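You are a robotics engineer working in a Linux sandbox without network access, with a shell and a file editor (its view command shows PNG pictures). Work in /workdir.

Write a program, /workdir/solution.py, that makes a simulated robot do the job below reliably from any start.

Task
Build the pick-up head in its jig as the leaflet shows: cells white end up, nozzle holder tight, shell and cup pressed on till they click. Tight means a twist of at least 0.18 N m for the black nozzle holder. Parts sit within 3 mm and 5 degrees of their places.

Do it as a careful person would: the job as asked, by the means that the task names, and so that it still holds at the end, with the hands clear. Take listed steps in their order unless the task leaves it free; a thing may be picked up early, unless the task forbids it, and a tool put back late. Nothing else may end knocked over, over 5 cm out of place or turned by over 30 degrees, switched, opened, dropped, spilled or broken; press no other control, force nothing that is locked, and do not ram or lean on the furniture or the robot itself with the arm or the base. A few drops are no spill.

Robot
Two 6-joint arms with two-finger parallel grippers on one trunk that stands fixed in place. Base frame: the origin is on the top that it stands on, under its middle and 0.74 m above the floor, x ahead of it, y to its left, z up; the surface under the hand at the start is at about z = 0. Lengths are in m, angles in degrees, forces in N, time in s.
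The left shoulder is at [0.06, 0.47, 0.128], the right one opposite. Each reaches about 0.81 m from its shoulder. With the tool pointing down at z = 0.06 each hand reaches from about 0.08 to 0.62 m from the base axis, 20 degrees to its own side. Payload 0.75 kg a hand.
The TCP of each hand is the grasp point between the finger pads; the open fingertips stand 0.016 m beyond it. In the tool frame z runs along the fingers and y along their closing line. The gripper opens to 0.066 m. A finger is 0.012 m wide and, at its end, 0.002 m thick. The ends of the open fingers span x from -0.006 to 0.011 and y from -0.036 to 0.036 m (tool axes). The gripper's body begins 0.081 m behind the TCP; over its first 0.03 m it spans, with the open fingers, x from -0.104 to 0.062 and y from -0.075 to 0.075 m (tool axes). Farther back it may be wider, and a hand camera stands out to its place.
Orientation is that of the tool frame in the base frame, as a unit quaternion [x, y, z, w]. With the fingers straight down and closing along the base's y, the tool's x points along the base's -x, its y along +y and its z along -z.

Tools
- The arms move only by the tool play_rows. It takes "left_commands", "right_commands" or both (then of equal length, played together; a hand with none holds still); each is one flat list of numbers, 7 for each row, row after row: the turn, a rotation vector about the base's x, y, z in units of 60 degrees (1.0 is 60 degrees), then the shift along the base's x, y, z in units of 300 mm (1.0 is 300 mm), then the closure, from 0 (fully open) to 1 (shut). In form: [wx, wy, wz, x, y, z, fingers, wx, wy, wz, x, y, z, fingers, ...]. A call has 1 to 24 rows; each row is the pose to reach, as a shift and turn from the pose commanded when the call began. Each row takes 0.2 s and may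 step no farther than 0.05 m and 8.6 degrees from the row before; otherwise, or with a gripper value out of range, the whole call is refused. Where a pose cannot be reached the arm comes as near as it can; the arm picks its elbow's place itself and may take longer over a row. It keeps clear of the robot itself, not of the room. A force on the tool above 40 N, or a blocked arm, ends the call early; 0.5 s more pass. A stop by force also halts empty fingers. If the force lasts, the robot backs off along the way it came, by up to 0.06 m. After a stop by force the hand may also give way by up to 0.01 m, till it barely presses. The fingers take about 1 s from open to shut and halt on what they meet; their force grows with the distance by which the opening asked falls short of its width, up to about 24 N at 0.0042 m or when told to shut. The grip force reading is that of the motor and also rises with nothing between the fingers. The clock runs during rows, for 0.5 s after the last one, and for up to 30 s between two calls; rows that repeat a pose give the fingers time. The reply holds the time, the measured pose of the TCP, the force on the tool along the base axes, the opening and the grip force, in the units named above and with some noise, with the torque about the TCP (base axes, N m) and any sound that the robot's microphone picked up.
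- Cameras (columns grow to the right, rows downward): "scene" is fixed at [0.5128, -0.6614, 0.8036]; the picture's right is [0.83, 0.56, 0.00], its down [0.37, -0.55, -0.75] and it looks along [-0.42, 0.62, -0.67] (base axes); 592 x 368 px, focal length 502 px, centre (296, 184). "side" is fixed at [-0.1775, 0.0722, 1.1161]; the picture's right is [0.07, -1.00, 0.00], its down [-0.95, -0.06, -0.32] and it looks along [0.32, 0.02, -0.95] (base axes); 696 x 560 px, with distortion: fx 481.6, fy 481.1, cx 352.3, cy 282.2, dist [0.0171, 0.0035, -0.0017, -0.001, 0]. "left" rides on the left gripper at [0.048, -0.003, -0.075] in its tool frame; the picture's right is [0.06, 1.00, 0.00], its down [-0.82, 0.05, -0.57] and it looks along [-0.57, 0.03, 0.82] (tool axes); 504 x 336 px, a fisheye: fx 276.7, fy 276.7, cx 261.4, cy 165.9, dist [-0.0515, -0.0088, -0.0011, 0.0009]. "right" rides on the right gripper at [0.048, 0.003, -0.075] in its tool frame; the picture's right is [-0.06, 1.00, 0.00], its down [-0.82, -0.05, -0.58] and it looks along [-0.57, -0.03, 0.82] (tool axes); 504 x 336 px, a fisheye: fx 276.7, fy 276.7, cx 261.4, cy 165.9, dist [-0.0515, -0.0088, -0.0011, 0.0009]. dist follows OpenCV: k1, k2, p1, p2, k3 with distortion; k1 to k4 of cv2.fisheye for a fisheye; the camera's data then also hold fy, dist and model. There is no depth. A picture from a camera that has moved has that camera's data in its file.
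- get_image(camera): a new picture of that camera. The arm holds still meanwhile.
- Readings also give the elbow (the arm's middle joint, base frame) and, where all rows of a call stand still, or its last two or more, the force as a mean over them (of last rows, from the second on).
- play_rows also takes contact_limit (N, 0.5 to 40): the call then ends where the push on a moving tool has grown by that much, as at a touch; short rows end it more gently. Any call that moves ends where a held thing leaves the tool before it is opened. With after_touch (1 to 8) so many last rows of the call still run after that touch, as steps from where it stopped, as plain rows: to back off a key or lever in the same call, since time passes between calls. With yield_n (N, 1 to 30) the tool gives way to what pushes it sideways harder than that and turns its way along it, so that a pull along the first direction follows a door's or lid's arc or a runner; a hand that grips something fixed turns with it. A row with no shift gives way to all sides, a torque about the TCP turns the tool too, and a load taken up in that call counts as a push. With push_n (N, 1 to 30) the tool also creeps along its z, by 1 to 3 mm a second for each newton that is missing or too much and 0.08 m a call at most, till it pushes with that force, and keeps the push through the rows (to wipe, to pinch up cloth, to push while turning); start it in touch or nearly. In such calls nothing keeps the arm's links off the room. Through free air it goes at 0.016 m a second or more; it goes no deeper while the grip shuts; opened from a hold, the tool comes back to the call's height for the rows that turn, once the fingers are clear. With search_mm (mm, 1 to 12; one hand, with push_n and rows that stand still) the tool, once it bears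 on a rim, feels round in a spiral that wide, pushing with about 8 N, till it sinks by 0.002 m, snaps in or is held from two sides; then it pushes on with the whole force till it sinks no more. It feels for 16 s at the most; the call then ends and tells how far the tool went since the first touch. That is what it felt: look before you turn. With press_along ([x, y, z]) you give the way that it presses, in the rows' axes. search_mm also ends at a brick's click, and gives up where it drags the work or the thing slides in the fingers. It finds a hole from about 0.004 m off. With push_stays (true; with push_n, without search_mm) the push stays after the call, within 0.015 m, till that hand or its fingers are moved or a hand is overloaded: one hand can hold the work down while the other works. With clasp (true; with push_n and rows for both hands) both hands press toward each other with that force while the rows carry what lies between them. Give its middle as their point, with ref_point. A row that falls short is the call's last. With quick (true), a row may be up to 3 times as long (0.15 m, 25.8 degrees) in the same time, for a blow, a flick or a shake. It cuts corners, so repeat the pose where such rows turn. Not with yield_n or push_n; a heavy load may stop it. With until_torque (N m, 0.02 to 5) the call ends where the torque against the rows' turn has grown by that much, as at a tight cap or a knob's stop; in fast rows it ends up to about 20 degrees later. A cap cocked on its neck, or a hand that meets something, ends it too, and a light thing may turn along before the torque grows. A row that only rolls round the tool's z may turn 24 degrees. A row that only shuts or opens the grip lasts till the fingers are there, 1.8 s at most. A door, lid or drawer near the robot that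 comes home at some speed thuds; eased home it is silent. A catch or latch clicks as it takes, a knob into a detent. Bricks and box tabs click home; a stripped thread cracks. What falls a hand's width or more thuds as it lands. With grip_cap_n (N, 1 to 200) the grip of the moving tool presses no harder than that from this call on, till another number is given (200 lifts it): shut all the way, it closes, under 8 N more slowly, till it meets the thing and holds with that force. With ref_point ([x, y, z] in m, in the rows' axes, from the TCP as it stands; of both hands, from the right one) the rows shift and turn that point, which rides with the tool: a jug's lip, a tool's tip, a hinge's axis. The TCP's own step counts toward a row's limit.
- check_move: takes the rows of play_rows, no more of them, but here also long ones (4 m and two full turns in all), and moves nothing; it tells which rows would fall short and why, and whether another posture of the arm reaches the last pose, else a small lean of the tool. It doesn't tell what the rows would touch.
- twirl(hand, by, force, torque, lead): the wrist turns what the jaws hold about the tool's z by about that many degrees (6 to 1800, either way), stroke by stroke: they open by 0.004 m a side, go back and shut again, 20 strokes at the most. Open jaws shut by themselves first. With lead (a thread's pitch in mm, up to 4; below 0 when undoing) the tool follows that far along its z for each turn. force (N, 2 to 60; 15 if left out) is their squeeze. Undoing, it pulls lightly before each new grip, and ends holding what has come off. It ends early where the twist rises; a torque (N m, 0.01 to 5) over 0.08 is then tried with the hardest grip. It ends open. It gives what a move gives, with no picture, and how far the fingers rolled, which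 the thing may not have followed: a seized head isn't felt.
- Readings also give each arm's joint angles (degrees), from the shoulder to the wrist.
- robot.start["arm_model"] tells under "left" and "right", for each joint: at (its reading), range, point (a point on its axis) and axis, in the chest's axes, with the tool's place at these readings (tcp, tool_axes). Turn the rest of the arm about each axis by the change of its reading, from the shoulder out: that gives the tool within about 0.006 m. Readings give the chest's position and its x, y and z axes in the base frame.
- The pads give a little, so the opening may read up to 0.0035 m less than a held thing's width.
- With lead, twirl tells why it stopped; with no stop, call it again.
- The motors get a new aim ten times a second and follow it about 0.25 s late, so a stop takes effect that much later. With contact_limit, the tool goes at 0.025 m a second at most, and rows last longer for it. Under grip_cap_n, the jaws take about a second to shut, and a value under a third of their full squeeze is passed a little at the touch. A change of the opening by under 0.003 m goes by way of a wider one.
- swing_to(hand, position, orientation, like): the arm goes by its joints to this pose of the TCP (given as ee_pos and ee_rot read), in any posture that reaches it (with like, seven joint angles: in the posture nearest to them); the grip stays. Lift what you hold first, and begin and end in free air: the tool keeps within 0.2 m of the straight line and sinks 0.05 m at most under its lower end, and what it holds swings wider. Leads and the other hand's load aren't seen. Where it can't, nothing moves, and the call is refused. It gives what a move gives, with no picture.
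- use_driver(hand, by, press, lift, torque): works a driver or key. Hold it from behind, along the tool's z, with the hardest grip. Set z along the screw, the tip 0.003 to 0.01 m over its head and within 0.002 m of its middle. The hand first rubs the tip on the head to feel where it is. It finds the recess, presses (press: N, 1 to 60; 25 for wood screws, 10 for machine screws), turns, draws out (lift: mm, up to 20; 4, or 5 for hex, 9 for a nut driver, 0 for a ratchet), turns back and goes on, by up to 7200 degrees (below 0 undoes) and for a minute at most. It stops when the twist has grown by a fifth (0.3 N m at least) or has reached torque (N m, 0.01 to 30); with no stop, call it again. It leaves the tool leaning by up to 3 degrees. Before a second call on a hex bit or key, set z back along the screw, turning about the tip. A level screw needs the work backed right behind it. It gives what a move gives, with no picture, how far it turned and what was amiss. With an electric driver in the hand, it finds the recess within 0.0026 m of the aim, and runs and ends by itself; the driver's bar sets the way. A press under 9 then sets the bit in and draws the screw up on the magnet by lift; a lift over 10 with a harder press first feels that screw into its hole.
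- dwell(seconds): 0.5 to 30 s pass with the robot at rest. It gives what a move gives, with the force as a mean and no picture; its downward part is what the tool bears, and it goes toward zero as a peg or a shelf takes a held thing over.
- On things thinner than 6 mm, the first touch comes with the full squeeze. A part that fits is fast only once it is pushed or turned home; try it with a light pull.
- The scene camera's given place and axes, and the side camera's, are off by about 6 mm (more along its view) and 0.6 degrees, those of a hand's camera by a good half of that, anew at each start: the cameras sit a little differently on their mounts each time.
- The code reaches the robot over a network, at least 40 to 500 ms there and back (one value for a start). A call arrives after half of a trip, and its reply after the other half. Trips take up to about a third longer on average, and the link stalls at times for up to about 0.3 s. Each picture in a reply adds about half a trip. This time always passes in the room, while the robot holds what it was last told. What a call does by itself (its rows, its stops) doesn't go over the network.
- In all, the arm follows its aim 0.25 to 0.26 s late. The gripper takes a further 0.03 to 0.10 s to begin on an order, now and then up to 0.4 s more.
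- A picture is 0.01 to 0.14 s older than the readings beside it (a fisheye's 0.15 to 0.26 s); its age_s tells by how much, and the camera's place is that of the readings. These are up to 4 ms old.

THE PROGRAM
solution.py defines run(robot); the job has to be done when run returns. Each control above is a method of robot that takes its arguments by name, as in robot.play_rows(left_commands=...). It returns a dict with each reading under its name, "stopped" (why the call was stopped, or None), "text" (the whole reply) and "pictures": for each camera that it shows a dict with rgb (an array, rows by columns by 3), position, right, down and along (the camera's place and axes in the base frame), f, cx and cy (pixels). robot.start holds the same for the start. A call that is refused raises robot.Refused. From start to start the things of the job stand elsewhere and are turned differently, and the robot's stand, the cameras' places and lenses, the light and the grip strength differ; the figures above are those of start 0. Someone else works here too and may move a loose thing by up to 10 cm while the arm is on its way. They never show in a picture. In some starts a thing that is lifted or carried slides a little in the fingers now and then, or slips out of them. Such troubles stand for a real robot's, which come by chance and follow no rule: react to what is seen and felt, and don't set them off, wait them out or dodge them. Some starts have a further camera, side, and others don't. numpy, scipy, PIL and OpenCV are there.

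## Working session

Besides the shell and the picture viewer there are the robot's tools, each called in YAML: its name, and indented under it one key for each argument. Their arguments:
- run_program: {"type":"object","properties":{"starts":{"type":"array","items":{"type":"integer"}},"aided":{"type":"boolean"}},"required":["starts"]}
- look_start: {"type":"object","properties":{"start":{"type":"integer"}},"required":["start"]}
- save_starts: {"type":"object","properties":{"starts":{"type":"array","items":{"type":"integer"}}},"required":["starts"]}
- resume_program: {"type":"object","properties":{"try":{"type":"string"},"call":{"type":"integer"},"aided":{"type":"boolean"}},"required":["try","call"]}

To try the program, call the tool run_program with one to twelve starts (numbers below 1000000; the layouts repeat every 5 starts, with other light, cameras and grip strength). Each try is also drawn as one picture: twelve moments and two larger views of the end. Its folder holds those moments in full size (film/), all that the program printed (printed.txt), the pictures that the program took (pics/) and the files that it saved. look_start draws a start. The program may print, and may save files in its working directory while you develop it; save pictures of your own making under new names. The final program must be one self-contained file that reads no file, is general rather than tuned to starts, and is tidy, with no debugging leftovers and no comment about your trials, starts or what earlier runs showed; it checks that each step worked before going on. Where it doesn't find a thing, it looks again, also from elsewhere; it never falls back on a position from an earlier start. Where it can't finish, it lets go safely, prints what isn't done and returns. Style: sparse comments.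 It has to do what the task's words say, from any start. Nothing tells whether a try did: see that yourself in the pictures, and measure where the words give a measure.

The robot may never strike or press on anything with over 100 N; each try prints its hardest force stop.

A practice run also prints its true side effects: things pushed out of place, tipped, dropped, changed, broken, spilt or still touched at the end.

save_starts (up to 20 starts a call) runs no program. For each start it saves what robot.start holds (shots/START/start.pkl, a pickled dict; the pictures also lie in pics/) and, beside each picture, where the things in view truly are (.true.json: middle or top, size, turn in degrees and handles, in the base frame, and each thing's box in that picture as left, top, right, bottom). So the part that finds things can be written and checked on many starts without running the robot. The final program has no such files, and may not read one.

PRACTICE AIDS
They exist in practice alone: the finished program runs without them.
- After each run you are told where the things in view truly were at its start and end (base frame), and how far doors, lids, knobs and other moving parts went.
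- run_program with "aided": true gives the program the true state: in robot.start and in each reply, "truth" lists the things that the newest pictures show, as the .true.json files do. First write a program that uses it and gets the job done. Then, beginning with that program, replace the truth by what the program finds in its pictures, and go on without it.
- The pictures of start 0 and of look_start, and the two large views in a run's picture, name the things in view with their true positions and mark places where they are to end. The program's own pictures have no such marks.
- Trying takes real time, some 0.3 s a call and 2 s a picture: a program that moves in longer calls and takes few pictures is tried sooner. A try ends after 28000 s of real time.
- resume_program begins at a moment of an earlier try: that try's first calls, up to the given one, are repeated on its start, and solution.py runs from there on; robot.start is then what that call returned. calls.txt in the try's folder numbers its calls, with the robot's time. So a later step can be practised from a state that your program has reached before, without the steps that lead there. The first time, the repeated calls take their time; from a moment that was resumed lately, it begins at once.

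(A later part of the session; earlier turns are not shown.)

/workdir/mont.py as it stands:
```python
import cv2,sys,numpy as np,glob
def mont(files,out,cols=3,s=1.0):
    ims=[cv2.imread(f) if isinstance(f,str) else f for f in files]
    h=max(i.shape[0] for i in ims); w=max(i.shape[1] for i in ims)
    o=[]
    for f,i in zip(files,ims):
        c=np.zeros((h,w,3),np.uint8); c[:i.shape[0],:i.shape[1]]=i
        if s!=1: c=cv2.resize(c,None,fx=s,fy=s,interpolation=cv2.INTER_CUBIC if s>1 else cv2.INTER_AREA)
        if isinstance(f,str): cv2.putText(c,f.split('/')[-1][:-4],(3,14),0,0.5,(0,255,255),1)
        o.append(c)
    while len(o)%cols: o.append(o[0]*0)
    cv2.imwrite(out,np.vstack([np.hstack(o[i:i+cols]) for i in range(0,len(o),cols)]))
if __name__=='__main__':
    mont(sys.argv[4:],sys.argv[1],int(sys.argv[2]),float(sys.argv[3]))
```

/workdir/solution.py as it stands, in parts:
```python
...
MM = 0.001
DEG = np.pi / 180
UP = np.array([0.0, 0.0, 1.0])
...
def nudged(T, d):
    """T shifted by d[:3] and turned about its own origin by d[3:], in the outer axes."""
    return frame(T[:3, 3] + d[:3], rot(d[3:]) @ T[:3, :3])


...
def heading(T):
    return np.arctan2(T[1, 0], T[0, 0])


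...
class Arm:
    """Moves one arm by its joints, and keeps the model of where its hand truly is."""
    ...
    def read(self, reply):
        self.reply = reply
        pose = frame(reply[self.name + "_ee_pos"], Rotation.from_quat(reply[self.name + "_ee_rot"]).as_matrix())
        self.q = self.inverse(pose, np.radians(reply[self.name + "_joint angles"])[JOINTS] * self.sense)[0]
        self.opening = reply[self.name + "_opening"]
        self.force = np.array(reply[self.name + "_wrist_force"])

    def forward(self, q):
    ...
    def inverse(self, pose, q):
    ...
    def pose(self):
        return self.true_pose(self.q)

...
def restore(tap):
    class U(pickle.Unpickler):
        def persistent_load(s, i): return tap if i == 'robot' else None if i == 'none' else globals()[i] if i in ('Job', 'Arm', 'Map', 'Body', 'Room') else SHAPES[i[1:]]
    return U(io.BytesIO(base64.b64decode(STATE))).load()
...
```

```bash
cd /workdir; cut -c1-200 runs/016_start0/say.txt | sed -n '/pick pump/,$p'
```

```text
pick pump left 2.15 lean 0.0 yaw 253.24137219680784
 look25 c94 [-0.33 -0.21  0.67  0.15 -0.11  0.17] rack:0.99 jig:0.91 shel:0.98 end :0.77 pump:0.74 filt:0.89 
 above [-1.35  0.51  1.05  0.27 -0.06  0.14] [ 0.06  0.07 -0.35 -0.44 -0.08  0.23]
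 look26 c96 [-0.38  0.06 -0.31 -0.02 -0.03 -0.1 ] rack:0.98 jig:0.77 shel:0.93 pump:0.65 filt:0.81 
 at grasp [ 0.32  0.98  0.55  0.12 -0.03 -0.05] [ 0.08  0.15 -0.39 -0.43 -0.18  0.26]
 grip 0.0147 23.6 [ 0.88  0.83  0.08  0.13  0.11 -0.2 ]
 held [ 0.89  0.   43.08] [ 0.09 -0.  ]
 lifted 0.0147 [ 1.15  0.56 29.97  0.06  0.11  0.08] None | 
 look27 c100 [ 0.19  0.13  0.23  0.05 -0.09  0.07] pump:0.55 rack:0.96 jig:0.88 shel:0.98 end :0.82 held [ 1.84 -0.01 43.03] [-0.57  0.08]
insert pump 1.7
 look28 c103 [ 0.89  0.57 -0.48  0.01 -0.02 -0.22] pump:0.57 jig:0.94 end :0.62 rest:0.78 shel:0.89 seal:0.72 nozz:0.79 cup:0.94 held [ 1.6   0.08 43.17] [-0.13 -0.05]
 look29 c105 [ 0.12 -0.    0.19  0.03  0.05 -0.05] pump:0.69 jig:0.97 end :0.71 rest:0.81 shel:0.97 seal:0.76 held [ 1.45 -0.01 43.07] [0.22 0.1 ]
 hover [ 2.26  1.13  6.11  0.33 -1.41 -0.07] [ 0.  -1.1  1. ]
 hover [ 1.95 -0.09  4.61 -0.03 -0.76  0.2 ] [-0.4 -0.1  0.7]
 hover [ 2.35  1.31  6.17  0.05 -0.33  0.07] [ 0.  -0.4  2.3]
 hover [-0.57 -0.64  8.39  0.06 -0.29 -0.19] [ 0.2 -1.2  2.4]
  step [-0.61 -0.67  5.79] [ 0.4 -1.3  2.3] None | 
  step [-0.43 -1.08  3.4 ] [-0.6  0.   1.8] None | 
  step [-0.62  0.58  0.96] [ 0.1 -1.2  2.7] None | 
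  step [-0.56  0.53 -1.24] [-0.1 -0.4  2.1] None | 
  step [-0.42 -0.25 -3.24] [ 1.3 -1.3  1.4] None | 
  step [-0.49 -0.26 -4.75] [-0.2 -1.3  1.8] None | 
  step [-0.22 -0.39 -7.25] [ 0.4 -0.8  2.4] None | 
  step [ 0.03 -0.7  -9.25] [ 0.4 -0.7  2.5] None | 
True
 open None | 
 look30 c119 [ 0.11  0.08 -0.14  0.04  0.03  0.04] jig:0.96 end :0.61 rest:0.72 shel:0.92 seal:0.70 nozz:0.85 pump:0.58 cell:0.89 cell:0.77 
 result [-0.04 -0.02  0.44  0.18  0.   -0.  ] [([0.13, 0.089, 0.04], 0)]
== checkpoint shell call 119
[np.float64(7.87), inf]
pick shell left 7.87 lean 19.999999999999993 yaw 355.647959620139
 look31 c121 [-0.19 -0.39 -0.16 -0.    0.03 -0.04] jig:0.98 shel:0.87 end :0.72 rest:0.00 seal:0.69 pump:0.57 cell:0.97 cell:0.80 
 above [ 0.63 -1.09  2.84  0.03 -0.05  0.42] [-0.25  0.09 -0.28  0.43 -0.24 -0.49]
 look32 c123 [-0.47  0.02  0.04  0.07 -0.01 -0.04] jig:0.86 shel:0.80 end :0.83 pump:0.63 cell:0.90 cell:0.00 
 at grasp [ 0.08  0.99  0.88  0.2  -0.14  0.22] [-0.3   0.16 -0.27  0.46 -0.47 -0.59]
 grip 0.045 24.1 [ 0.29  1.02  0.16  0.24 -0.26 -0.  ]
 held [18.66 -0.   43.22] [-19.82   0.  ]
 lifted 0.045 [-0.35  2.41 43.81  0.33 -0.1  -0.35] None | 
 look33 c127 [ 0.49  0.04  0.14  0.01 -0.08  0.13] shel:0.61 jig:0.93 end :0.82 rest:0.00 pump:0.74 cell:0.89 cell:0.48 held [18.62 -0.05 46.05] [-18.95   0.07]
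insert shell 0.1
 look34 c130 [-1.16 -0.91 -0.11 -0.15  0.16  0.06] shel:0.00 jig:0.71 end :0.00 pump:0.00 cell:0.69 held [18.62 -0.05 46.05] [-18.95   0.07]
 look35 c132 [-0.14 -0.02 -0.11 -0.02 -0.01  0.03] shel:0.00 jig:0.84 end :0.25 pump:0.00 cell:0.79 held [18.62 -0.05 46.05] [-18.95   0.07]
 look36 c134 [-0.22  0.63  0.29 -0.05  0.08 -0.06] shel:0.55 rack:0.97 jig:0.91 end :1.00 nozz:0.82 filt:0.88 cup:0.96 held [18.74  0.   46.19] [-19.13   0.01]
 look37 c136 [-0.2   0.   -0.01  0.01  0.08 -0.11] shel:0.58 rack:1.00 jig:0.82 end :0.93 nozz:0.81 filt:0.79 cup:0.93 held [18.76  0.03 46.22] [-19.18  -0.01]
 hover [-0.81 -0.04  6.49  0.08  0.13 -0.65] [ 0.8 -1.2  2.6]
  step [-1.72  0.03  4.12] [-0.1 -1.9  2.6] None | 
  step [-1.56 -0.04  2.71] [-0.4 -1.4  2.2] None | 
  step [-1.26 -0.64  0.71] [-0.6 -0.3  2.1] None | 
  step [-0.3  -1.02  0.04] [-0.3  0.   3.6] None | 
  step [-0.27 -1.38 -0.42] [-0.2 -1.3  8.5] None | 
  step [-0.09 -1.63 -0.42] [ 0.  -3.   9.1] None | 
  step [ 0.02 -1.63 -0.52] [ 0.3 -3.7  8.5] None | 
  step [ 0.11 -1.54 -0.52] [ 0.1 -3.5  8.7] None | 
  step [ 0.19 -1.31 -0.4 ] [ 0.5 -4.9  7.5] None | 
  step [ 0.31 -1.07 -0.36] [ 0.8 -6.5  8.6] None | 
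 look38 c148 [ 0.34  0.08 -0.02  0.01 -0.01  0.14] shel:0.68 rack:0.95 jig:0.91 end :1.00 nozz:0.85 filt:0.82 cup:1.00 held [19.22  0.08 46.08] [-19.96  -0.07]
 look39 c150 [-0.19  0.05  0.22 -0.03  0.03 -0.12] shel:0.69 rack:0.95 jig:0.93 end :0.93 nozz:0.80 filt:0.84 cup:0.96 held [19.22  0.08 46.1 ] [-19.99  -0.08]
 hover [-1.78  0.37  6.63  0.06  0.02 -0.39] [0.2 0.7 0.5]
 hover [-0.45  0.83  6.17 -0.11  0.24  0.08] [-0.2 -1.   2.4]
  step [1.37 1.36 4.25] [-0.3  0.   0.5] None | 
  step [1.49 0.75 1.64] [0.1 0.5 1.7] None | 
  step [ 1.99 -0.38  0.87] [ 0.4 -1.   1.7] None | 
  step [ 1.59 -1.45 -0.01] [0.6 0.  6.3] None | 
  step [ 1.47 -1.56 -0.01] [ 1.2 -1.2  5.7] None | 
  step [ 1.35 -1.65 -0.12] [ 1.7 -2.5  7.1] None | 
  step [ 1.3  -1.68 -0.1 ] [ 1.7 -3.9  6.6] None | 
  step [ 0.62 -0.64 -0.02] [ 3.2 -5.2  5.8] None | 
  step [ 0.41 -0.44 -0.02] [ 2.1 -6.   6.2] None | 
 look40 c162 [ 0.3   0.05 -0.    0.03  0.02  0.07] shel:0.63 rack:0.92 jig:0.93 end :1.00 nozz:0.82 filt:0.81 cup:0.96 held [19.21  0.1  46.12] [-20.1  -0.1]
 look41 c164 [-0.01 -0.11  0.04  0.    0.   -0.  ] shel:0.69 rack:0.94 jig:0.87 end :0.94 nozz:0.82 filt:0.86 cup:0.86 held [19.22  0.07 46.15] [-20.13  -0.08]
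 hover [ 1.96 -0.83  8.5  -0.16  0.01  0.02] [ 0.9 -1.7  3.3]
 hover [-0.54  0.06  6.36  0.03  0.2   0.09] [ 0.3 -0.4  2.3]
  step [-0.87 -0.04  4.54] [ 0.6 -1.5  2.6] None | 
  step [-0.84  0.5   2.43] [0.  0.5 1.4] None | 
  step [-0.33 -0.63  1.56] [ 0.1 -1.5  2.3] None | 
  step [-0.36 -0.89  0.05] [-0.8  0.2  4.3] None | 
  step [-0.2  -1.43 -0.02] [0.1 0.  6.8] None | 
  step [-0.02 -1.68 -0.12] [ 0.9 -2.   7.3] None | 
  step [ 0.08 -1.95 -0.29] [ 0.2 -3.   8.2] None | 
  step [ 0.14 -2.18 -0.37] [ 1.2 -4.   9.2] None | 
  step [ 0.2  -2.11 -0.25] [ 1.3 -6.5  7.3] None | 
  step [ 0.02 -1.52 -0.25] [ 0.6 -6.   8. ] None | 
 look42 c177 [ 0.27 -0.06 -0.01 -0.01 -0.01  0.05] shel:0.62 rack:0.95 jig:0.93 end :0.87 nozz:0.82 filt:0.87 cup:0.93 held [19.48  0.09 45.96] [-20.58  -0.12]
None
 open None | 
 look43 c180 [ 0.28 -0.03 -0.15  0.   -0.13 -0.05] jig:0.90 shel:0.70 rest:0.56 seal:0.72 nozz:0.81 cup:1.00 
 result [-0.02  0.13  0.55 -0.18 -0.11 -0.03] [([0.139, 0.091, 0.056], 0)]
== checkpoint filter call 180
[np.float64(0.88), inf]
pick filter left 0.88 lean 0.0 yaw 273.42763542564126
 look44 c182 [ 0.17 -0.15  0.66 -0.01 -0.16  0.05] rack:0.98 jig:0.73 filt:1.00 
 above [-0.03 -0.67  1.49 -0.16 -0.45  0.28] [ 0.16  0.03 -0.39 -0.51 -0.14  0.47]
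 look45 c184 [-0.16  0.02  0.1  -0.03 -0.05  0.02] rack:0.96 jig:0.80 filt:0.76 
 at grasp [ 0.32 -1.31 -0.19 -0.32 -0.04 -0.14] [ 0.17  0.   -0.37 -0.48  0.03  0.53]
 at grasp [ 1.28 -0.1  -0.35 -0.06 -0.11  0.42] [ 0.25 -0.01 -0.4  -0.41  0.1   0.35]
 at grasp [-1.07 -0.9   1.29 -0.08  0.06 -0.41] [ 0.18  0.02 -0.28 -0.45 -0.    0.51]
 at grasp [-0.12 -0.33 -0.42 -0.08  0.05  0.18] [ 0.18 -0.01 -0.29 -0.48  0.07  0.44]
 grip 0.0127 24.6 [-0.03 -0.14 -1.15  0.09  0.06  0.18]
 held [ 4.11  0.   27.86] [ 0.09 -0.  ]
 lifted 0.0127 [ 1.49  2.02 22.26  0.4   0.07  0.02] None | 
 look46 c191 [ 0.04  0.09 -0.04  0.02 -0.03  0.02] filt:0.96 rack:0.99 jig:0.80 held [ 3.03  0.04 28.57] [2.07 0.02]
insert filter 0.46
 look47 c193 [ 0.65 -0.25 -0.8  -0.02 -0.05  0.11] filt:0.96 rack:0.95 jig:0.95 shel:0.82 rest:0.71 seal:0.69 cup:0.96 held [ 2.75 -0.02 28.38] [ 2.07 -0.02]
 look48 c195 [-0.37 -0.15  0.01  0.01  0.07  0.01] filt:0.96 rack:1.00 jig:0.96 shel:0.78 rest:0.73 seal:0.61 cup:0.96 held [ 2.8   0.01 28.41] [2.06 0.03]
 hover [ 0.6  -1.26  5.61 -0.09  0.02  0.11] [ 0.  -0.9  3.1]
 hover [-0.01 -0.54  7.2   0.13  0.15  0.09] [ 1.3 -2.1  2.9]
  step [-0.15  0.    4.48] [ 0.6 -1.2  2.8] None | 
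  step [-0.33 -0.12  2.58] [ 0.  -0.2  1.4] None | 
  step [-0.46  1.26 -0.63] [ 1.  -2.1  2.8] None | 
  step [-0.51  1.03 -1.44] [0.3 0.2 2. ] None | 
  step [-0.25  0.24 -2.72] [-0.1 -0.4  2.4] None | 
  step [-0.26  0.03 -5.11] [ 0.2 -2.   2.2] None | 
  step [-0.12 -0.78 -7.1 ] [ 0.8 -1.6  2.1] None | 
  step [-0.09 -0.71 -9.51] [ 0.8 -0.7  2.4] None | 
True
 open None | 
 look49 c207 [ 0.61  0.06  0.12 -0.07 -0.13 -0.  ] rack:0.96 jig:0.94 shel:0.78 rest:0.74 seal:0.64 filt:0.68 cup:0.96 
 result [ 0.33 -0.    4.64  0.01  0.32 -0.  ] [([0.139, 0.09, 0.089], 0)]
 look50 c208 [ 0.16 -0.17  0.18 -0.13 -0.01 -0.01] rack:1.00 jig:0.92 shel:0.80 rest:0.80 seal:0.68 filt:0.69 cup:0.92 
[-0.04 -0.24 56.39 -2.57 -0.24 -0.02]
== checkpoint ring call 208
[np.float64(0.2), np.float64(3.34)]
pick seal ring left 0.2 lean 0.0 yaw 292.3492802964503
 look51 c210 [-1.   -0.11 -0.38  0.12  0.02  0.12] jig:0.78 rest:0.54 seal:0.85 cup:0.97 
 above [-1.47  1.74 -2.77  0.09 -0.18 -0.14] [ 0.12 -0.19 -0.32 -0.37  0.3   0.29]
 look52 c212 [-0.16  0.06  0.06  0.07 -0.02 -0.03] jig:0.96 rest:0.52 seal:0.91 cup:0.95 
 at grasp [ 1.56  1.66 -2.22  0.05 -0.2  -0.05] [ 0.18 -0.14 -0.62 -0.26  0.56  0.34]
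 at grasp [-1.57  0.81 -0.75 -0.01  0.13 -0.15] [ 0.13 -0.06 -0.86 -0.33  0.7   0.39]
 at grasp [-0.28 -0.54  0.01  0.12 -0.07  0.07] [ 0.09 -0.14 -0.71 -0.28  0.59  0.3 ]
 grip 0.0357 2.5 [-0.18 -0.24 -1.23  0.21 -0.14 -0.08]
 held [ 4.12 -0.   14.29] [0.14 0.  ]
 lifted 0.0192 [-1.    3.33 13.6   1.04  0.18  0.11] stopped in row 6 (left hand): the held thing left the tool; the commanded pose is now the measured one | stopped in row 6 (left hand): the held thi
 look53 c218 [-0.02 -0.01 -0.08  0.03  0.03 -0.01] seal:0.77 jig:0.93 rest:0.72 cup:0.80 held [ 3.97  0.02 24.71] [-1.   -0.01]
== checkpoint ring2 call 218
insert seal ring 0.0
 look54 c220 [ 0.65  0.27 -0.08 -0.12 -0.07 -0.05] seal:0.00 jig:0.93 shel:0.86 filt:1.00 held [ 3.97  0.02 24.71] [-1.   -0.01]
 look55 c222 [-0.12  0.01  0.12 -0.01  0.02 -0.01] seal:0.00 jig:0.95 shel:0.78 filt:0.92 cup:0.60 held [ 3.97  0.02 24.71] [-1.   -0.01]
 hover [ 0.42 -3.35 15.53 -0.65 -0.25 -0.35] [ 0.8 -1.3  3.1]
 hover [ 1.   -1.69 11.88 -0.1  -0.05  0.4 ] [-0.9 -1.1  2.1]
 hover [ 0.92 -1.64 10.26  0.06 -0.04  0.09] [0.2 0.7 1.9]
 hover [ 1.   -2.25  7.72 -0.35 -0.05  0.14] [ 1.  -1.8  1.7]
  step [ 0.55 -0.15  4.56] [ 0.1 -3.2  2.5] None | 
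  step [ 0.59 -0.52  4.28] [ 1.  -3.7  1.6] None | 
  step [ 0.41 -0.05  1.67] [ 0.7 -3.8  4.6] None | heard: snap
  step [ 0.47 -0.78  1.91] [ 1.1 -3.   9.5] None | 
  step [ 0.47 -0.88  1.91] [ 0.3 -3.2  9.8] None | 
  step [ 0.5 -0.8  1.9] [-0.4 -2.4  8. ] None | 
  step [ 0.48 -0.91  1.95] [ 1.1 -4.4  9.7] None | 
  step [ 0.47 -0.81  1.95] [ 2.1 -3.1  9.7] None | 
  step [ 0.37 -0.41  1.94] [ 1.6 -5.4  8. ] None | 
 look56 c236 [ 0.06  0.29 -0.09  0.03 -0.05  0.  ] seal:0.00 jig:0.92 shel:0.92 filt:0.65 cup:0.70 held [ 3.97  0.02 24.71] [-1.   -0.01]
 look57 c238 [-0.14  0.04 -0.08 -0.11  0.01 -0.  ] seal:0.00 jig:0.91 shel:0.90 filt:0.84 cup:0.60 held [ 3.97  0.02 24.71] [-1.   -0.01]
 hover [-0.38 -0.69  9.69 -0.3  -0.04 -0.26] [ 0.9 -2.3  2.6]
  step [-0.56 -0.42  7.09] [-0.3 -1.6  2.2] None | 
  step [ 0.06 -0.19  5.71] [ 0.6 -1.2  2.8] None | 
  step [ 0.19 -0.11  3.91] [ 0.7 -1.1  1.8] None | 
  step [ 0.33 -0.82  2.01] [-0.1 -1.1  3.1] None | 
  step [ 0.51 -1.25  1.6 ] [ 1.  -1.4 12.8] None | 
  step [ 0.5  -1.16  1.65] [ 0.3 -3.6 11.7] None | 
  step [ 0.42 -0.78  1.63] [ 1.4 -2.1  9.9] None | 
  step [ 0.42 -0.68  1.63] [ 1.  -2.3 10.4] None | 
  step [ 0.42 -0.68  1.63] [ 1.4 -4.9 12. ] None | 
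  step [ 0.41 -0.63  1.65] [ 0.3 -3.1  9.6] None | 
 look58 c250 [-0.11  0.05 -0.03 -0.03 -0.02 -0.01] seal:0.00 jig:0.90 shel:0.90 filt:0.94 held [ 3.97  0.02 24.71] [-1.   -0.01]
 look59 c252 [-0.01 -0.12  0.07 -0.05 -0.01 -0.01] seal:0.00 jig:0.84 shel:0.90 filt:1.00 held [ 3.97  0.02 24.71] [-1.   -0.01]
 hover [-1.16 -0.11  7.32 -0.09 -0.01  0.24] [ 0.1 -0.7  1.7]
  step [-0.08 -0.4   5.64] [ 0.3 -1.3  2.5] None | 
  step [ 0.12 -0.06  3.72] [-0.2 -0.4  4.1] None | 
  step [ 0.14 -0.07  1.82] [-0.8 -1.4  2.4] None | 
  step [ 0.28 -0.44  1.64] [ 0.3 -0.2  9. ] None | 
  step [ 0.28 -0.44  1.64] [ 0.1 -0.3  9.2] None | 
  step [ 0.41 -0.66  1.53] [-0.3 -1.9 12. ] None | 
  step [ 0.41 -0.66  1.53] [-0.2 -1.6 12.5] None | 
  step [ 0.33 -0.53  1.54] [ 1.  -4.  11.3] None | 
  step [ 0.33 -0.43  1.54] [ 0.2 -3.5 10.2] None | 
 look60 c263 [ 0.09  0.33 -0.01  0.04 -0.03 -0.  ] seal:0.00 jig:0.85 shel:0.96 filt:0.82 held [ 3.97  0.02 24.71] [-1.   -0.01]
None
 look61 c264 [-0.01  0.01  0.09 -0.03 -0.01  0.  ] seal:0.00 jig:0.90 shel:0.96 filt:0.79 held [ 3.97  0.02 24.71] [-1.   -0.01]
 open None | 
 look62 c267 [ 0.14 -0.1  -0.25  0.09 -0.    0.14] jig:0.94 shel:0.51 rest:0.52 seal:0.00 filt:0.94 cup:0.96 
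 result [-0.  0.  0. -0. -0. -0.] [([0.171, -0.021, 0.015], 0)]
== checkpoint holder call 267
```

```bash
cd /workdir/runs/016_start0; python3 ../../mont.py ../../v/a.png 2 0.75 o052.jpg o053.jpg o037.jpg o049.jpg; grep -n "" calls.txt | sed -n '213,220p' | cut -c1-250; python3 - <<'E'
import pickle
s,L=pickle.load(open('log.pkl','rb'))
for i in (215,216): print(L[i][2]['text'][:900])
E
```

```text
213:213 339.6 s play_rows
214:214 341.5 s play_rows
215:215 343.4 s play_rows
216:216 346.2 s play_rows
217:217 348.4 s play_rows
218:218 348.6 s get_image
219:219 352.2 s play_rows
220:220 352.4 s get_image
t: 346.2
left_ee_pos: [0.1809, -0.0219, 0.02]
left_ee_rot: [0.583, 0.811, 0.049, 0.004]
left_wrist_force: [0.1, 0.7, 4.3]
left_mean force: [0.33, -0.72, 2.92]
left_wrist_torque: [-0.01, 0.03, -0.06]
left_opening: 0.0357
left_grip_force: 2.5
left_joint angles: [78.0, 39.5, 0.0, 70.6, -4.7, 73.5, 8.0]
left_elbow: [0.1089, 0.239, 0.3221]
right_ee_pos: [0.2818, -0.3805, 0.285]
right_ee_rot: [-0.259, 0.966, 0.001, 0.007]
right_wrist_force: [-0.3, 0.3, 0.9]
right_mean force: [0.11, -0.03, -0.16]
right_wrist_torque: [0.01, 0.01, 0.0]
right_opening: 0.066
right_grip_force: 0.0
right_joint angles: [22.0, -22.2, 0.0, 101.4, 0.0, 100.1, -8.1]
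right_elbow: [0.0061, -0.4921, 0.428]
left joints allow a turn about the tool's z of: [180.0, -160.0]
chest position: [-0.0, -0.0, 0.128]
chest axes: [[1.0, 0.0, 0.0], [0.0, 1.0, 0.0], [0.0, 0.0, 1.0]]
t: 348.4
left_ee_pos: [0.1802, -0.0187, 0.0338]
left_ee_rot: [0.581, 0.812, 0.056, -0.002]
left_wrist_force: [-0.7, 3.6, -0.8]
left_wrist_torque: [-0.14, -0.05, -0.02]
left_opening: 0.0192
left_grip_force: 0.1
left_joint angles: [78.0, 38.7, 0.0, 69.4, -4.7, 76.7, 8.0]
left_elbow: [0.109, 0.241, 0.3249]
right_ee_pos: [0.2818, -0.3805, 0.285]
right_ee_rot: [-0.259, 0.966, 0.001, 0.007]
right_wrist_force: [-0.2, -0.3, 0.4]
right_wrist_torque: [0.0, 0.0, -0.01]
right_opening: 0.066
right_grip_force: 0.0
right_joint angles: [22.0, -22.2, 0.0, 101.4, 0.0, 100.1, -8.1]
right_elbow: [0.0061, -0.4921, 0.428]
left joints allow a turn about the tool's z of: [180.0, -160.0]
chest position: [-0.0, -0.0, 0.128]
chest axes: [[1.0, 0.0, 0.0], [0.0, 1.0, 0.0], [0.0, 0.0, 1.0]]
stopped in row 6 (left hand): the held thing left the tool; the commanded pose is now the measured one
```

View /workdir/v/a.png

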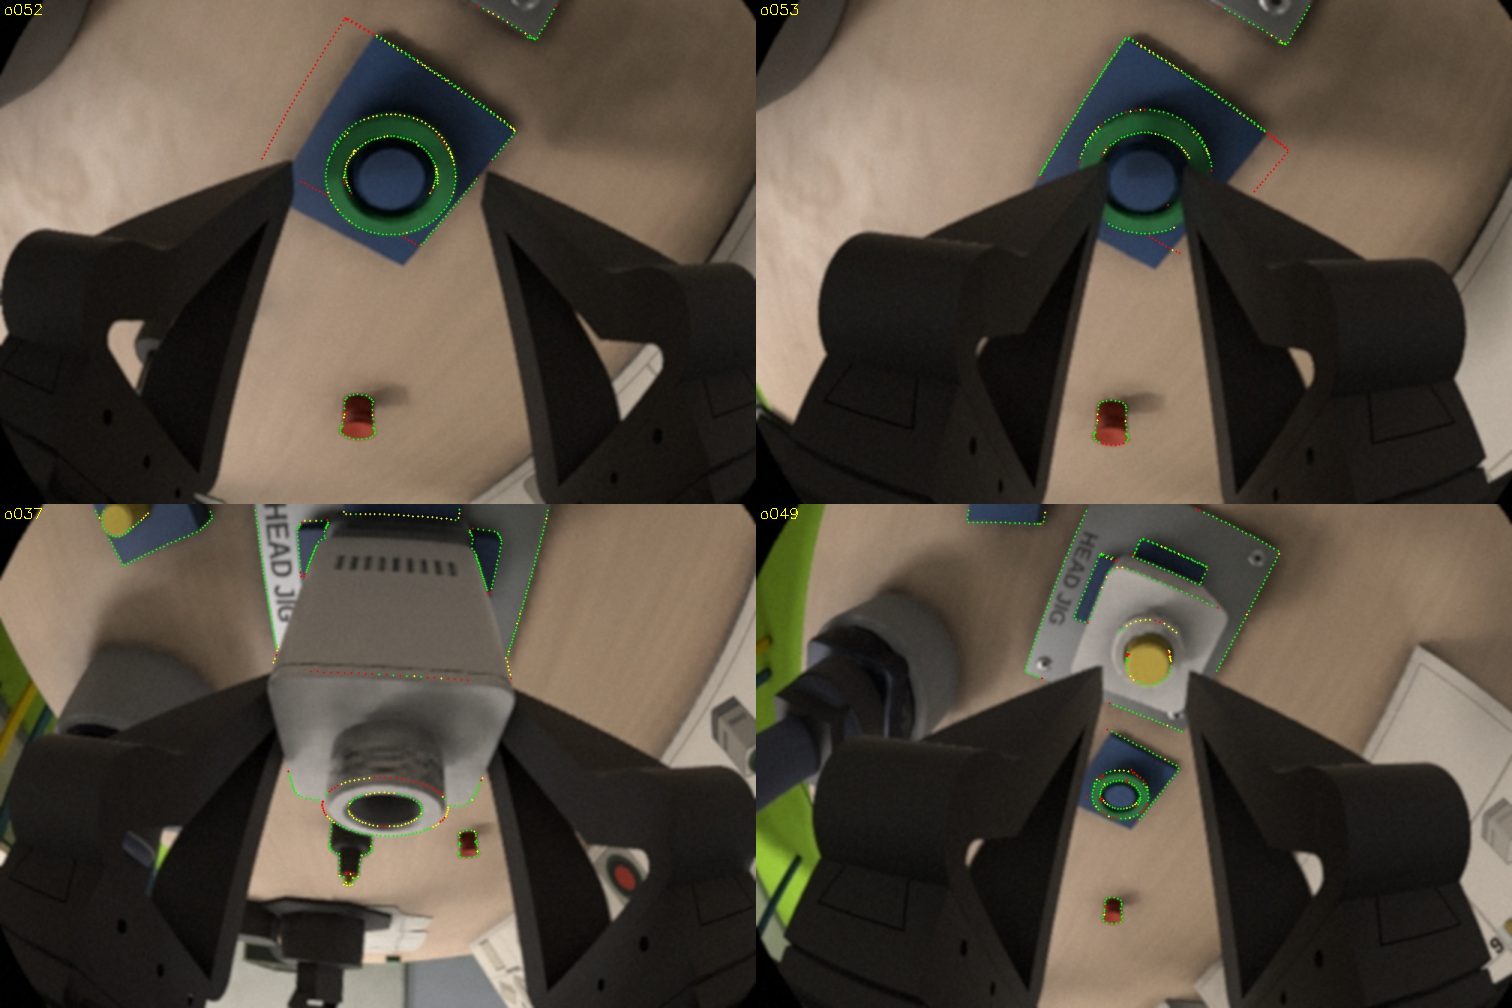

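```bash
cd /workdir; cat > t4.py <<'E'
import solution as S, numpy as np, pickle, sys
from solution import *
def data(run,h='left'):
    st,L=pickle.load(open(f'runs/{run}/log.pkl','rb'))
    class F: start=st
    a=Arm(F,h); T=a.forward(a.q)[0]; qc=a.q; way=np.zeros(6); R_=[]
    for i,(n,k,o) in enumerate(L):
        if n!='play_rows' or h+'_commands' not in k: continue
        R=np.reshape(k[h+'_commands'],(-1,7)); Q=[qc]
        for r in R: Q.append(a.inverse(nudged(T,np.r_[r[3:6]*.3,r[:3]*60*DEG]),Q[-1])[0])
        T=nudged(T,np.r_[r[3:6]*.3,r[:3]*60*DEG]); a.read(o); Q=np.array(Q); qc=Q[-1]
        if o['stopped']: T=a.forward(a.q)[0]; qc=a.q; continue
        # backlash model with band .5 deg: where the joint sits in its band
        for d in np.diff(Q,axis=0): way=(way+d/(np.array([.25,.6,.4,.2,.25,.2])*DEG)).clip(-1,1)
        sp=abs(Q[-2]-Q[-3])/DEG if len(Q)>2 else 0*qc
        if a.force[2]<4 and len(R)>3: R_.append(np.r_[qc-a.q,way,a.q,sp])
    return np.array(R_)
for run in sys.argv[1:]:
    D=data(run); print(run,len(D))
    lead,way,q,sp=D[:,:6]/DEG,D[:,6:12],D[:,12:18],D[:,18:]
    s1,s2,s3=np.sin(q[:,1]),np.sin(q[:,1]+q[:,2]),np.sin(q[:,1]+q[:,2]+q[:,4]); one=0*s1+1
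    X={0:[one],1:[one,s1,s2,s3],2:[one,s2,s3],3:[one,np.sin(q[:,5]),np.cos(q[:,5])],4:[one,s3,np.cos(q[:,5]),np.sin(q[:,5])],5:[one]}
    for j in range(6):
        A=np.array([way[:,j]]+X[j]).T; c=np.linalg.lstsq(A,lead[:,j],rcond=None)[0]
        A0=A[:,:2]; c0=np.linalg.lstsq(A0,lead[:,j],rcond=None)[0]
        print(j,c,'res',(lead[:,j]-A@c).std().round(2),'plain',c0,(lead[:,j]-A0@c0).std().round(2))
E
python3 t4.py 015_start0 016_start0 013_start0 008_start2 009_start1
```

```text
015_start0 53
0 [0.23 0.21] res 0.26 plain [0.23 0.21] 0.26
1 [ 0.54  1.3  -0.52 -1.78 -0.88] res 0.34 plain [ 0.54 -0.23] 0.39
2 [ 0.5  -0.61  0.54  0.51] res 0.38 plain [ 0.49 -0.17] 0.39
3 [ 0.08  0.01  0.75 -0.27] res 0.12 plain [ 0.27 -0.22] 0.44
4 [ 0.22 -0.76  0.02  0.83  0.39] res 0.23 plain [ 0.29 -0.28] 0.55
5 [0.23 0.22] res 0.46 plain [0.23 0.22] 0.46
016_start0 82
0 [0.15 0.14] res 0.29 plain [0.15 0.14] 0.29
1 [ 0.52  2.08 -0.2  -2.41 -0.24] res 0.24 plain [ 0.55 -0.1 ] 0.3
2 [ 0.41 -2.7   2.67 -0.36] res 0.45 plain [ 0.36 -0.28] 0.48
3 [ 0.09 -0.05  0.76 -0.29] res 0.17 plain [ 0.1  -0.28] 0.43
4 [ 0.15 -0.71  0.1   0.73  0.34] res 0.34 plain [ 0.17 -0.09] 0.41
5 [0.05 0.26] res 0.46 plain [0.05 0.26] 0.46
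013_start0 25
0 [0.11 0.13] res 0.35 plain [0.11 0.13] 0.35
1 [  0.91 -10.85  -2.61   9.96  -3.17] res 1.22 plain [ 0.35 -1.5 ] 1.54
2 [  1.06 -14.35  13.03  -4.79] res 2.65 plain [ 0.89 -2.18] 2.93
3 [ 0.14  0.29  1.05 -0.53] res 0.17 plain [ 0.11 -0.23] 0.6
4 [0.57 3.89 6.19 0.35 5.74] res 3.03 plain [0.91 3.14] 4.08
5 [-0.18 -1.08] res 1.8 plain [-0.18 -1.08] 1.8
008_start2 7
0 [0.01 0.31] res 0.24 plain [0.01 0.31] 0.24
1 [  0.87 -18.42   0.34  18.58  41.02] res 0.33 plain [ 0.36 -0.23] 0.41
2 [  0.58  20.   -20.19 -10.78] res 0.39 plain [ 0.47 -0.05] 0.4
3 [ 0.02  0.42  1.1  -0.37] res 0.04 plain [ 0.09 -0.3 ] 0.1
4 [ 0.11 -0.82  1.64  0.79 -0.35] res 0.22 plain [ 0.2  -0.25] 0.45
5 [0.19 0.26] res 0.25 plain [0.19 0.26] 0.25
009_start1 8
0 [0.22 0.11] res 0.23 plain [0.22 0.11] 0.23
1 [  0.85  63.96  -1.17 -64.87  -0.82] res 0.04 plain [ 0.52 -0.3 ] 0.42
2 [  0.62 -26.59  26.93   1.28] res 0.14 plain [0.58 0.11] 0.23
3 [ 0.05 -0.17  0.45 -0.02] res 0.05 plain [ 0.03 -0.35] 0.13
4 [ 0.18 -1.23 -0.1   0.99 -0.52] res 0.06 plain [ 0.4  -0.36] 0.43
5 [0.01 0.06] res 0.18 plain [0.01 0.06] 0.18
```

```bash
cd /workdir; cat > t4.py <<'E'
import solution as S, numpy as np, pickle, sys
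from solution import *
from scipy.optimize import least_squares
def data(run,h):
    st,L=pickle.load(open(f'runs/{run}/log.pkl','rb'))
    class F: start=st
    a=Arm(F,h); T0=a.forward(a.q)[0]; q0=a.q
    def go(d0):
        T=a.forward(q0+d0)[0]; qc=q0+d0; way=np.zeros(6); R_=[]
        for i,(n,k,o) in enumerate(L):
            if n!='play_rows' or h+'_commands' not in k: continue
            if o['stopped']: break
            R=np.reshape(k[h+'_commands'],(-1,7)); Q=[qc]
            for r in R: Q.append(a.inverse(nudged(T,np.r_[r[3:6]*.3,r[:3]*60*DEG]),Q[-1])[0])
            T=nudged(T,np.r_[r[3:6]*.3,r[:3]*60*DEG]); a.read(o); Q=np.array(Q); qc=Q[-1]
            for d in np.diff(Q,axis=0): way=(way+d/(np.array([.2,.55,.4,.1,.2,.1])*DEG)).clip(-1,1)
            Tm,J=a.forward(a.q)
            tq=np.array([np.cross(Tm[:3,k],-UP)@J[3:] for k in range(3)]+[-J[2]*10])
            if a.force[2]<4 and len(R)>3: R_.append(np.r_[(qc-a.q)/DEG,way,tq.ravel()])
        return np.array(R_)
    return go
for h in ('left','right'):
  for d4 in (0,.8):
    D=np.vstack([data(r,h)(np.array([0,0,0,0,d4,0])*DEG) for r in (['015_start0','016_start0'] if h=='left' else [])+['008_start4','008_start0','009_start1','009_start2','009_start3']])
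    print(h,d4,len(D)); tq=D[:,12:].reshape(-1,4,6)
    for j in range(6):
        A=np.c_[D[:,6+j],np.ones(len(D)),tq[:,:,j]][:,[0,1] if j in (0,5) else [0,1,2,3] if j>2 else [0,1,2,3,5]]; c=np.linalg.lstsq(A,D[:,j],rcond=1e-3)[0]
        print(' ',j,c,'res',(D[:,j]-A@c).std().round(2))
E
python3 t4.py
```

```text
left 0 163
  0 [0.18 0.19] res 0.27
  1 [ 0.53  0.28 -0.5  -0.27 -0.24] res 0.24
  2 [ 0.4  -0.07  0.53  0.39  0.07] res 0.28
  3 [ 0.08  0.01 -0.81 -0.3 ] res 0.18
  4 [ 0.19 -0.69 -0.77 -0.39] res 0.26
  5 [0.1  0.24] res 0.45
left 0.8 163
  0 [0.28 0.77] res 0.52
  1 [ 0.58  0.07 -1.05 -0.43 -0.26] res 0.27
  2 [ 0.4  -0.03  1.06  0.58  0.14] res 0.35
  3 [ 0.05  0.02 -1.76 -0.52] res 0.35
  4 [ 0.19 -0.59 -1.5  -0.66] res 0.3
  5 [0.14 0.88] res 0.88
right 0 40
  0 [ 0.19 -0.25] res 0.36
  1 [ 0.34 -0.77 -0.81 -0.51 -0.03] res 0.21
  2 [  0.44 -18.28   0.86   0.7    6.47] res 0.3
  3 [ 0.06 -0.09 -0.89  0.12] res 0.16
  4 [ 0.2  -0.65 -0.62  0.23] res 0.25
  5 [ 0.19 -0.28] res 0.35
right 0.8 40
  0 [ 0.25 -0.92] res 0.59
  1 [ 0.38 -1.78 -1.65 -1.09  0.08] res 0.28
  2 [  0.48 -24.53   1.68   1.31   8.81] res 0.43
  3 [ 0.06 -0.15 -1.79  0.18] res 0.22
  4 [ 0.22 -0.41 -1.23  0.52] res 0.3
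  5 [ 0.2  -0.97] res 0.58
```

```bash
cd /workdir; cat > t6.py <<'E'
import solution as S, base64, sys, numpy as np
from solution import *
def load(f):
    S.STATE=base64.b64encode(open(f,'rb').read()); return restore(None)
if __name__=='__main__':
  for f in sys.argv[1:]:
    job=load(f); print(job.room.foot)
    for b in job.map.known: print(b.kind,b.pose[:3,3]/MM,round(heading(b.pose)/DEG))
E
python3 t6.py runs/015_start0/state_shell.pkl runs/016_start0/state_shell.pkl
```

```text
[0.4  0.4  0.4  0.4  0.4  0.4  0.4  0.4  0.4  0.39 0.39 0.39 0.39 0.39 0.39 0.39 0.38 0.38 0.38 0.38 0.38 0.38 0.38 0.38 0.38 0.38 0.38 0.38 0.38 0.38 0.38 0.38 0.38 0.38 0.38 0.38 0.38 0.38 0.38
 0.38 0.37 0.37 0.37 0.37 0.37 0.37 0.37 0.37 0.37 0.37 0.37 0.37 0.37 0.37 0.37 0.37 0.37 0.37 0.37 0.37 0.37 0.37 0.37 0.37 0.37 0.37 0.37 0.37 0.37 0.37 0.37 0.37 0.37 0.36 0.36 0.36 0.36 0.36
 0.36 0.36 0.36 0.36 0.36 0.36 0.36 0.36 0.36 0.36 0.36 0.36 0.36 0.36 0.36 0.36 0.36 0.36 0.36 0.36 0.36 0.36 0.36 0.36 0.36 0.36 0.36 0.21 0.21 0.21 0.21 0.21 0.21 0.21 0.21 0.21 0.21 0.21 0.21
 0.21 0.21 0.21 0.21 0.22 0.22 0.22 0.22 0.22 0.22 0.22 0.22 0.22 0.23 0.23 0.23 0.23 0.23 0.23 0.23]
jig [154.47  84.42  -0.05] 1
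end plate [154.42  84.8    7.97] 1
rack [ 43.56 184.37  -0.02] 104
rest [192.9  -23.99  -0.03] 172
cell [163.98  94.12  13.87] 1
cell [163.97  75.37  13.85] 1
pump [144.99  84.6   14.12] 1
shell [176.21 207.18   0.01] 86
filter [ 59.4  118.74   3.65] 104
seal ring [193.31 -24.28  11.98] 172
nozzle holder [ 135.28 -133.03    0.13] 1
cup [ 229.29 -150.24   -0.03] -1
[0.4  0.4  0.4  0.4  0.4  0.4  0.4  0.4  0.4  0.4  0.4  0.4  0.4  0.4  0.4  0.4  0.4  0.4  0.4  0.4  0.4  0.4  0.4  0.4  0.4  0.4  0.4  0.4  0.4  0.4  0.4  0.4  0.4  0.4  0.4  0.4  0.4  0.4  0.4
 0.4  0.4  0.4  0.4  0.4  0.4  0.4  0.4  0.4  0.4  0.4  0.4  0.4  0.4  0.4  0.4  0.4  0.4  0.4  0.4  0.4  0.4  0.4  0.4  0.4  0.4  0.4  0.4  0.4  0.4  0.4  0.4  0.38 0.38 0.38 0.38 0.38 0.38 0.38
 0.38 0.38 0.38 0.38 0.38 0.38 0.38 0.38 0.38 0.38 0.38 0.38 0.39 0.39 0.39 0.39 0.39 0.39 0.17 0.16 0.16 0.16 0.16 0.16 0.16 0.16 0.16 0.16 0.16 0.16 0.16 0.16 0.16 0.16 0.16 0.4  0.4  0.4  0.22
 0.22 0.22 0.22 0.22 0.22 0.22 0.22 0.22 0.22 0.22 0.22 0.22 0.21 0.21 0.21 0.21 0.21 0.21 0.21 0.21]
jig [149.18  83.97  -0.01] 0
end plate [148.82  83.78   8.01] 0
rack [ 39.47 186.88  -0.02] 103
rest [186.46 -24.99   0.06] -8
cell [158.55  93.49  13.95] 0
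cell [158.55  74.4   13.79] 0
pump [139.37  83.69  14.63] 0
shell [172.08 206.31  -0.02] 86
filter [ 54.46 120.55   3.71] 103
seal ring [180.97 -29.16  12.06] -8
nozzle holder [ 127.26 -138.2    -0.  ] 0
cup [ 221.78 -152.62   -0.  ] 0
```

```bash
cd /workdir; python3 - <<'E'
import json,glob
for s in range(10):
    seen={}
    for f in glob.glob(f'shots/{s}/pics/*.true.json'):
        for t in json.load(open(f))['things']:
            if 'size' in t and not any(k in t['name'] for k in ('cell','pump','filter','ring','shell','holder','cup','end plate','parts block','seal rest')) and abs(t['centre'][1])<.62: seen[(t['name'],tuple(t['centre']))]=(t['size'],t['yaw'])
    print(s,*[f'{k[0]} {k[1]} {v[0] if "leaf" not in k[0] else v[0][:1]} {v[1]};' for k,v in seen.items()])
E
cd runs/016_start0; ls pics | head -30; python3 ../../mont.py ../../v/a.png 4 0.8 $(ls pics/*.png | grep -v 000_ | head -10)
```

```text
0 leaflet (0.439, -0.53, 0.133) [0.42] -90.0;
1 leaflet (0.389, -0.58, 0.133) [0.42] -90.0;
2 leaflet (0.439, -0.53, 0.133) [0.42] -90.0;
3 leaflet (0.389, -0.58, 0.133) [0.42] -90.0; leaflet (0.392, 0.15, 0.133) [0.42] -89.0;
4
5 leaflet (0.439, -0.53, 0.133) [0.42] -90.0;
6 leaflet (0.389, -0.58, 0.133) [0.42] -90.0;
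7 leaflet (0.439, -0.53, 0.133) [0.42] -90.0; leaflet (0.369, 0.106, 0.133) [0.42] -92.0;
8 leaflet (0.389, -0.58, 0.133) [0.42] -90.0; leaflet (0.392, 0.15, 0.133) [0.42] -89.0;
9
000_left.json
000_left.png
000_right.json
000_right.png
000_scene.json
000_scene.png
000_side.json
000_side.png
009_left.json
009_left.png
013_left.json
013_left.png
015_left.json
015_left.png
018_left.json
018_left.png
020_left.json
020_left.png
026_right.json
026_right.png
030_right.json
030_right.png
032_right.json
032_right.png
035_right.json
035_right.png
037_right.json
037_right.png
042_left.json
042_left.png
```

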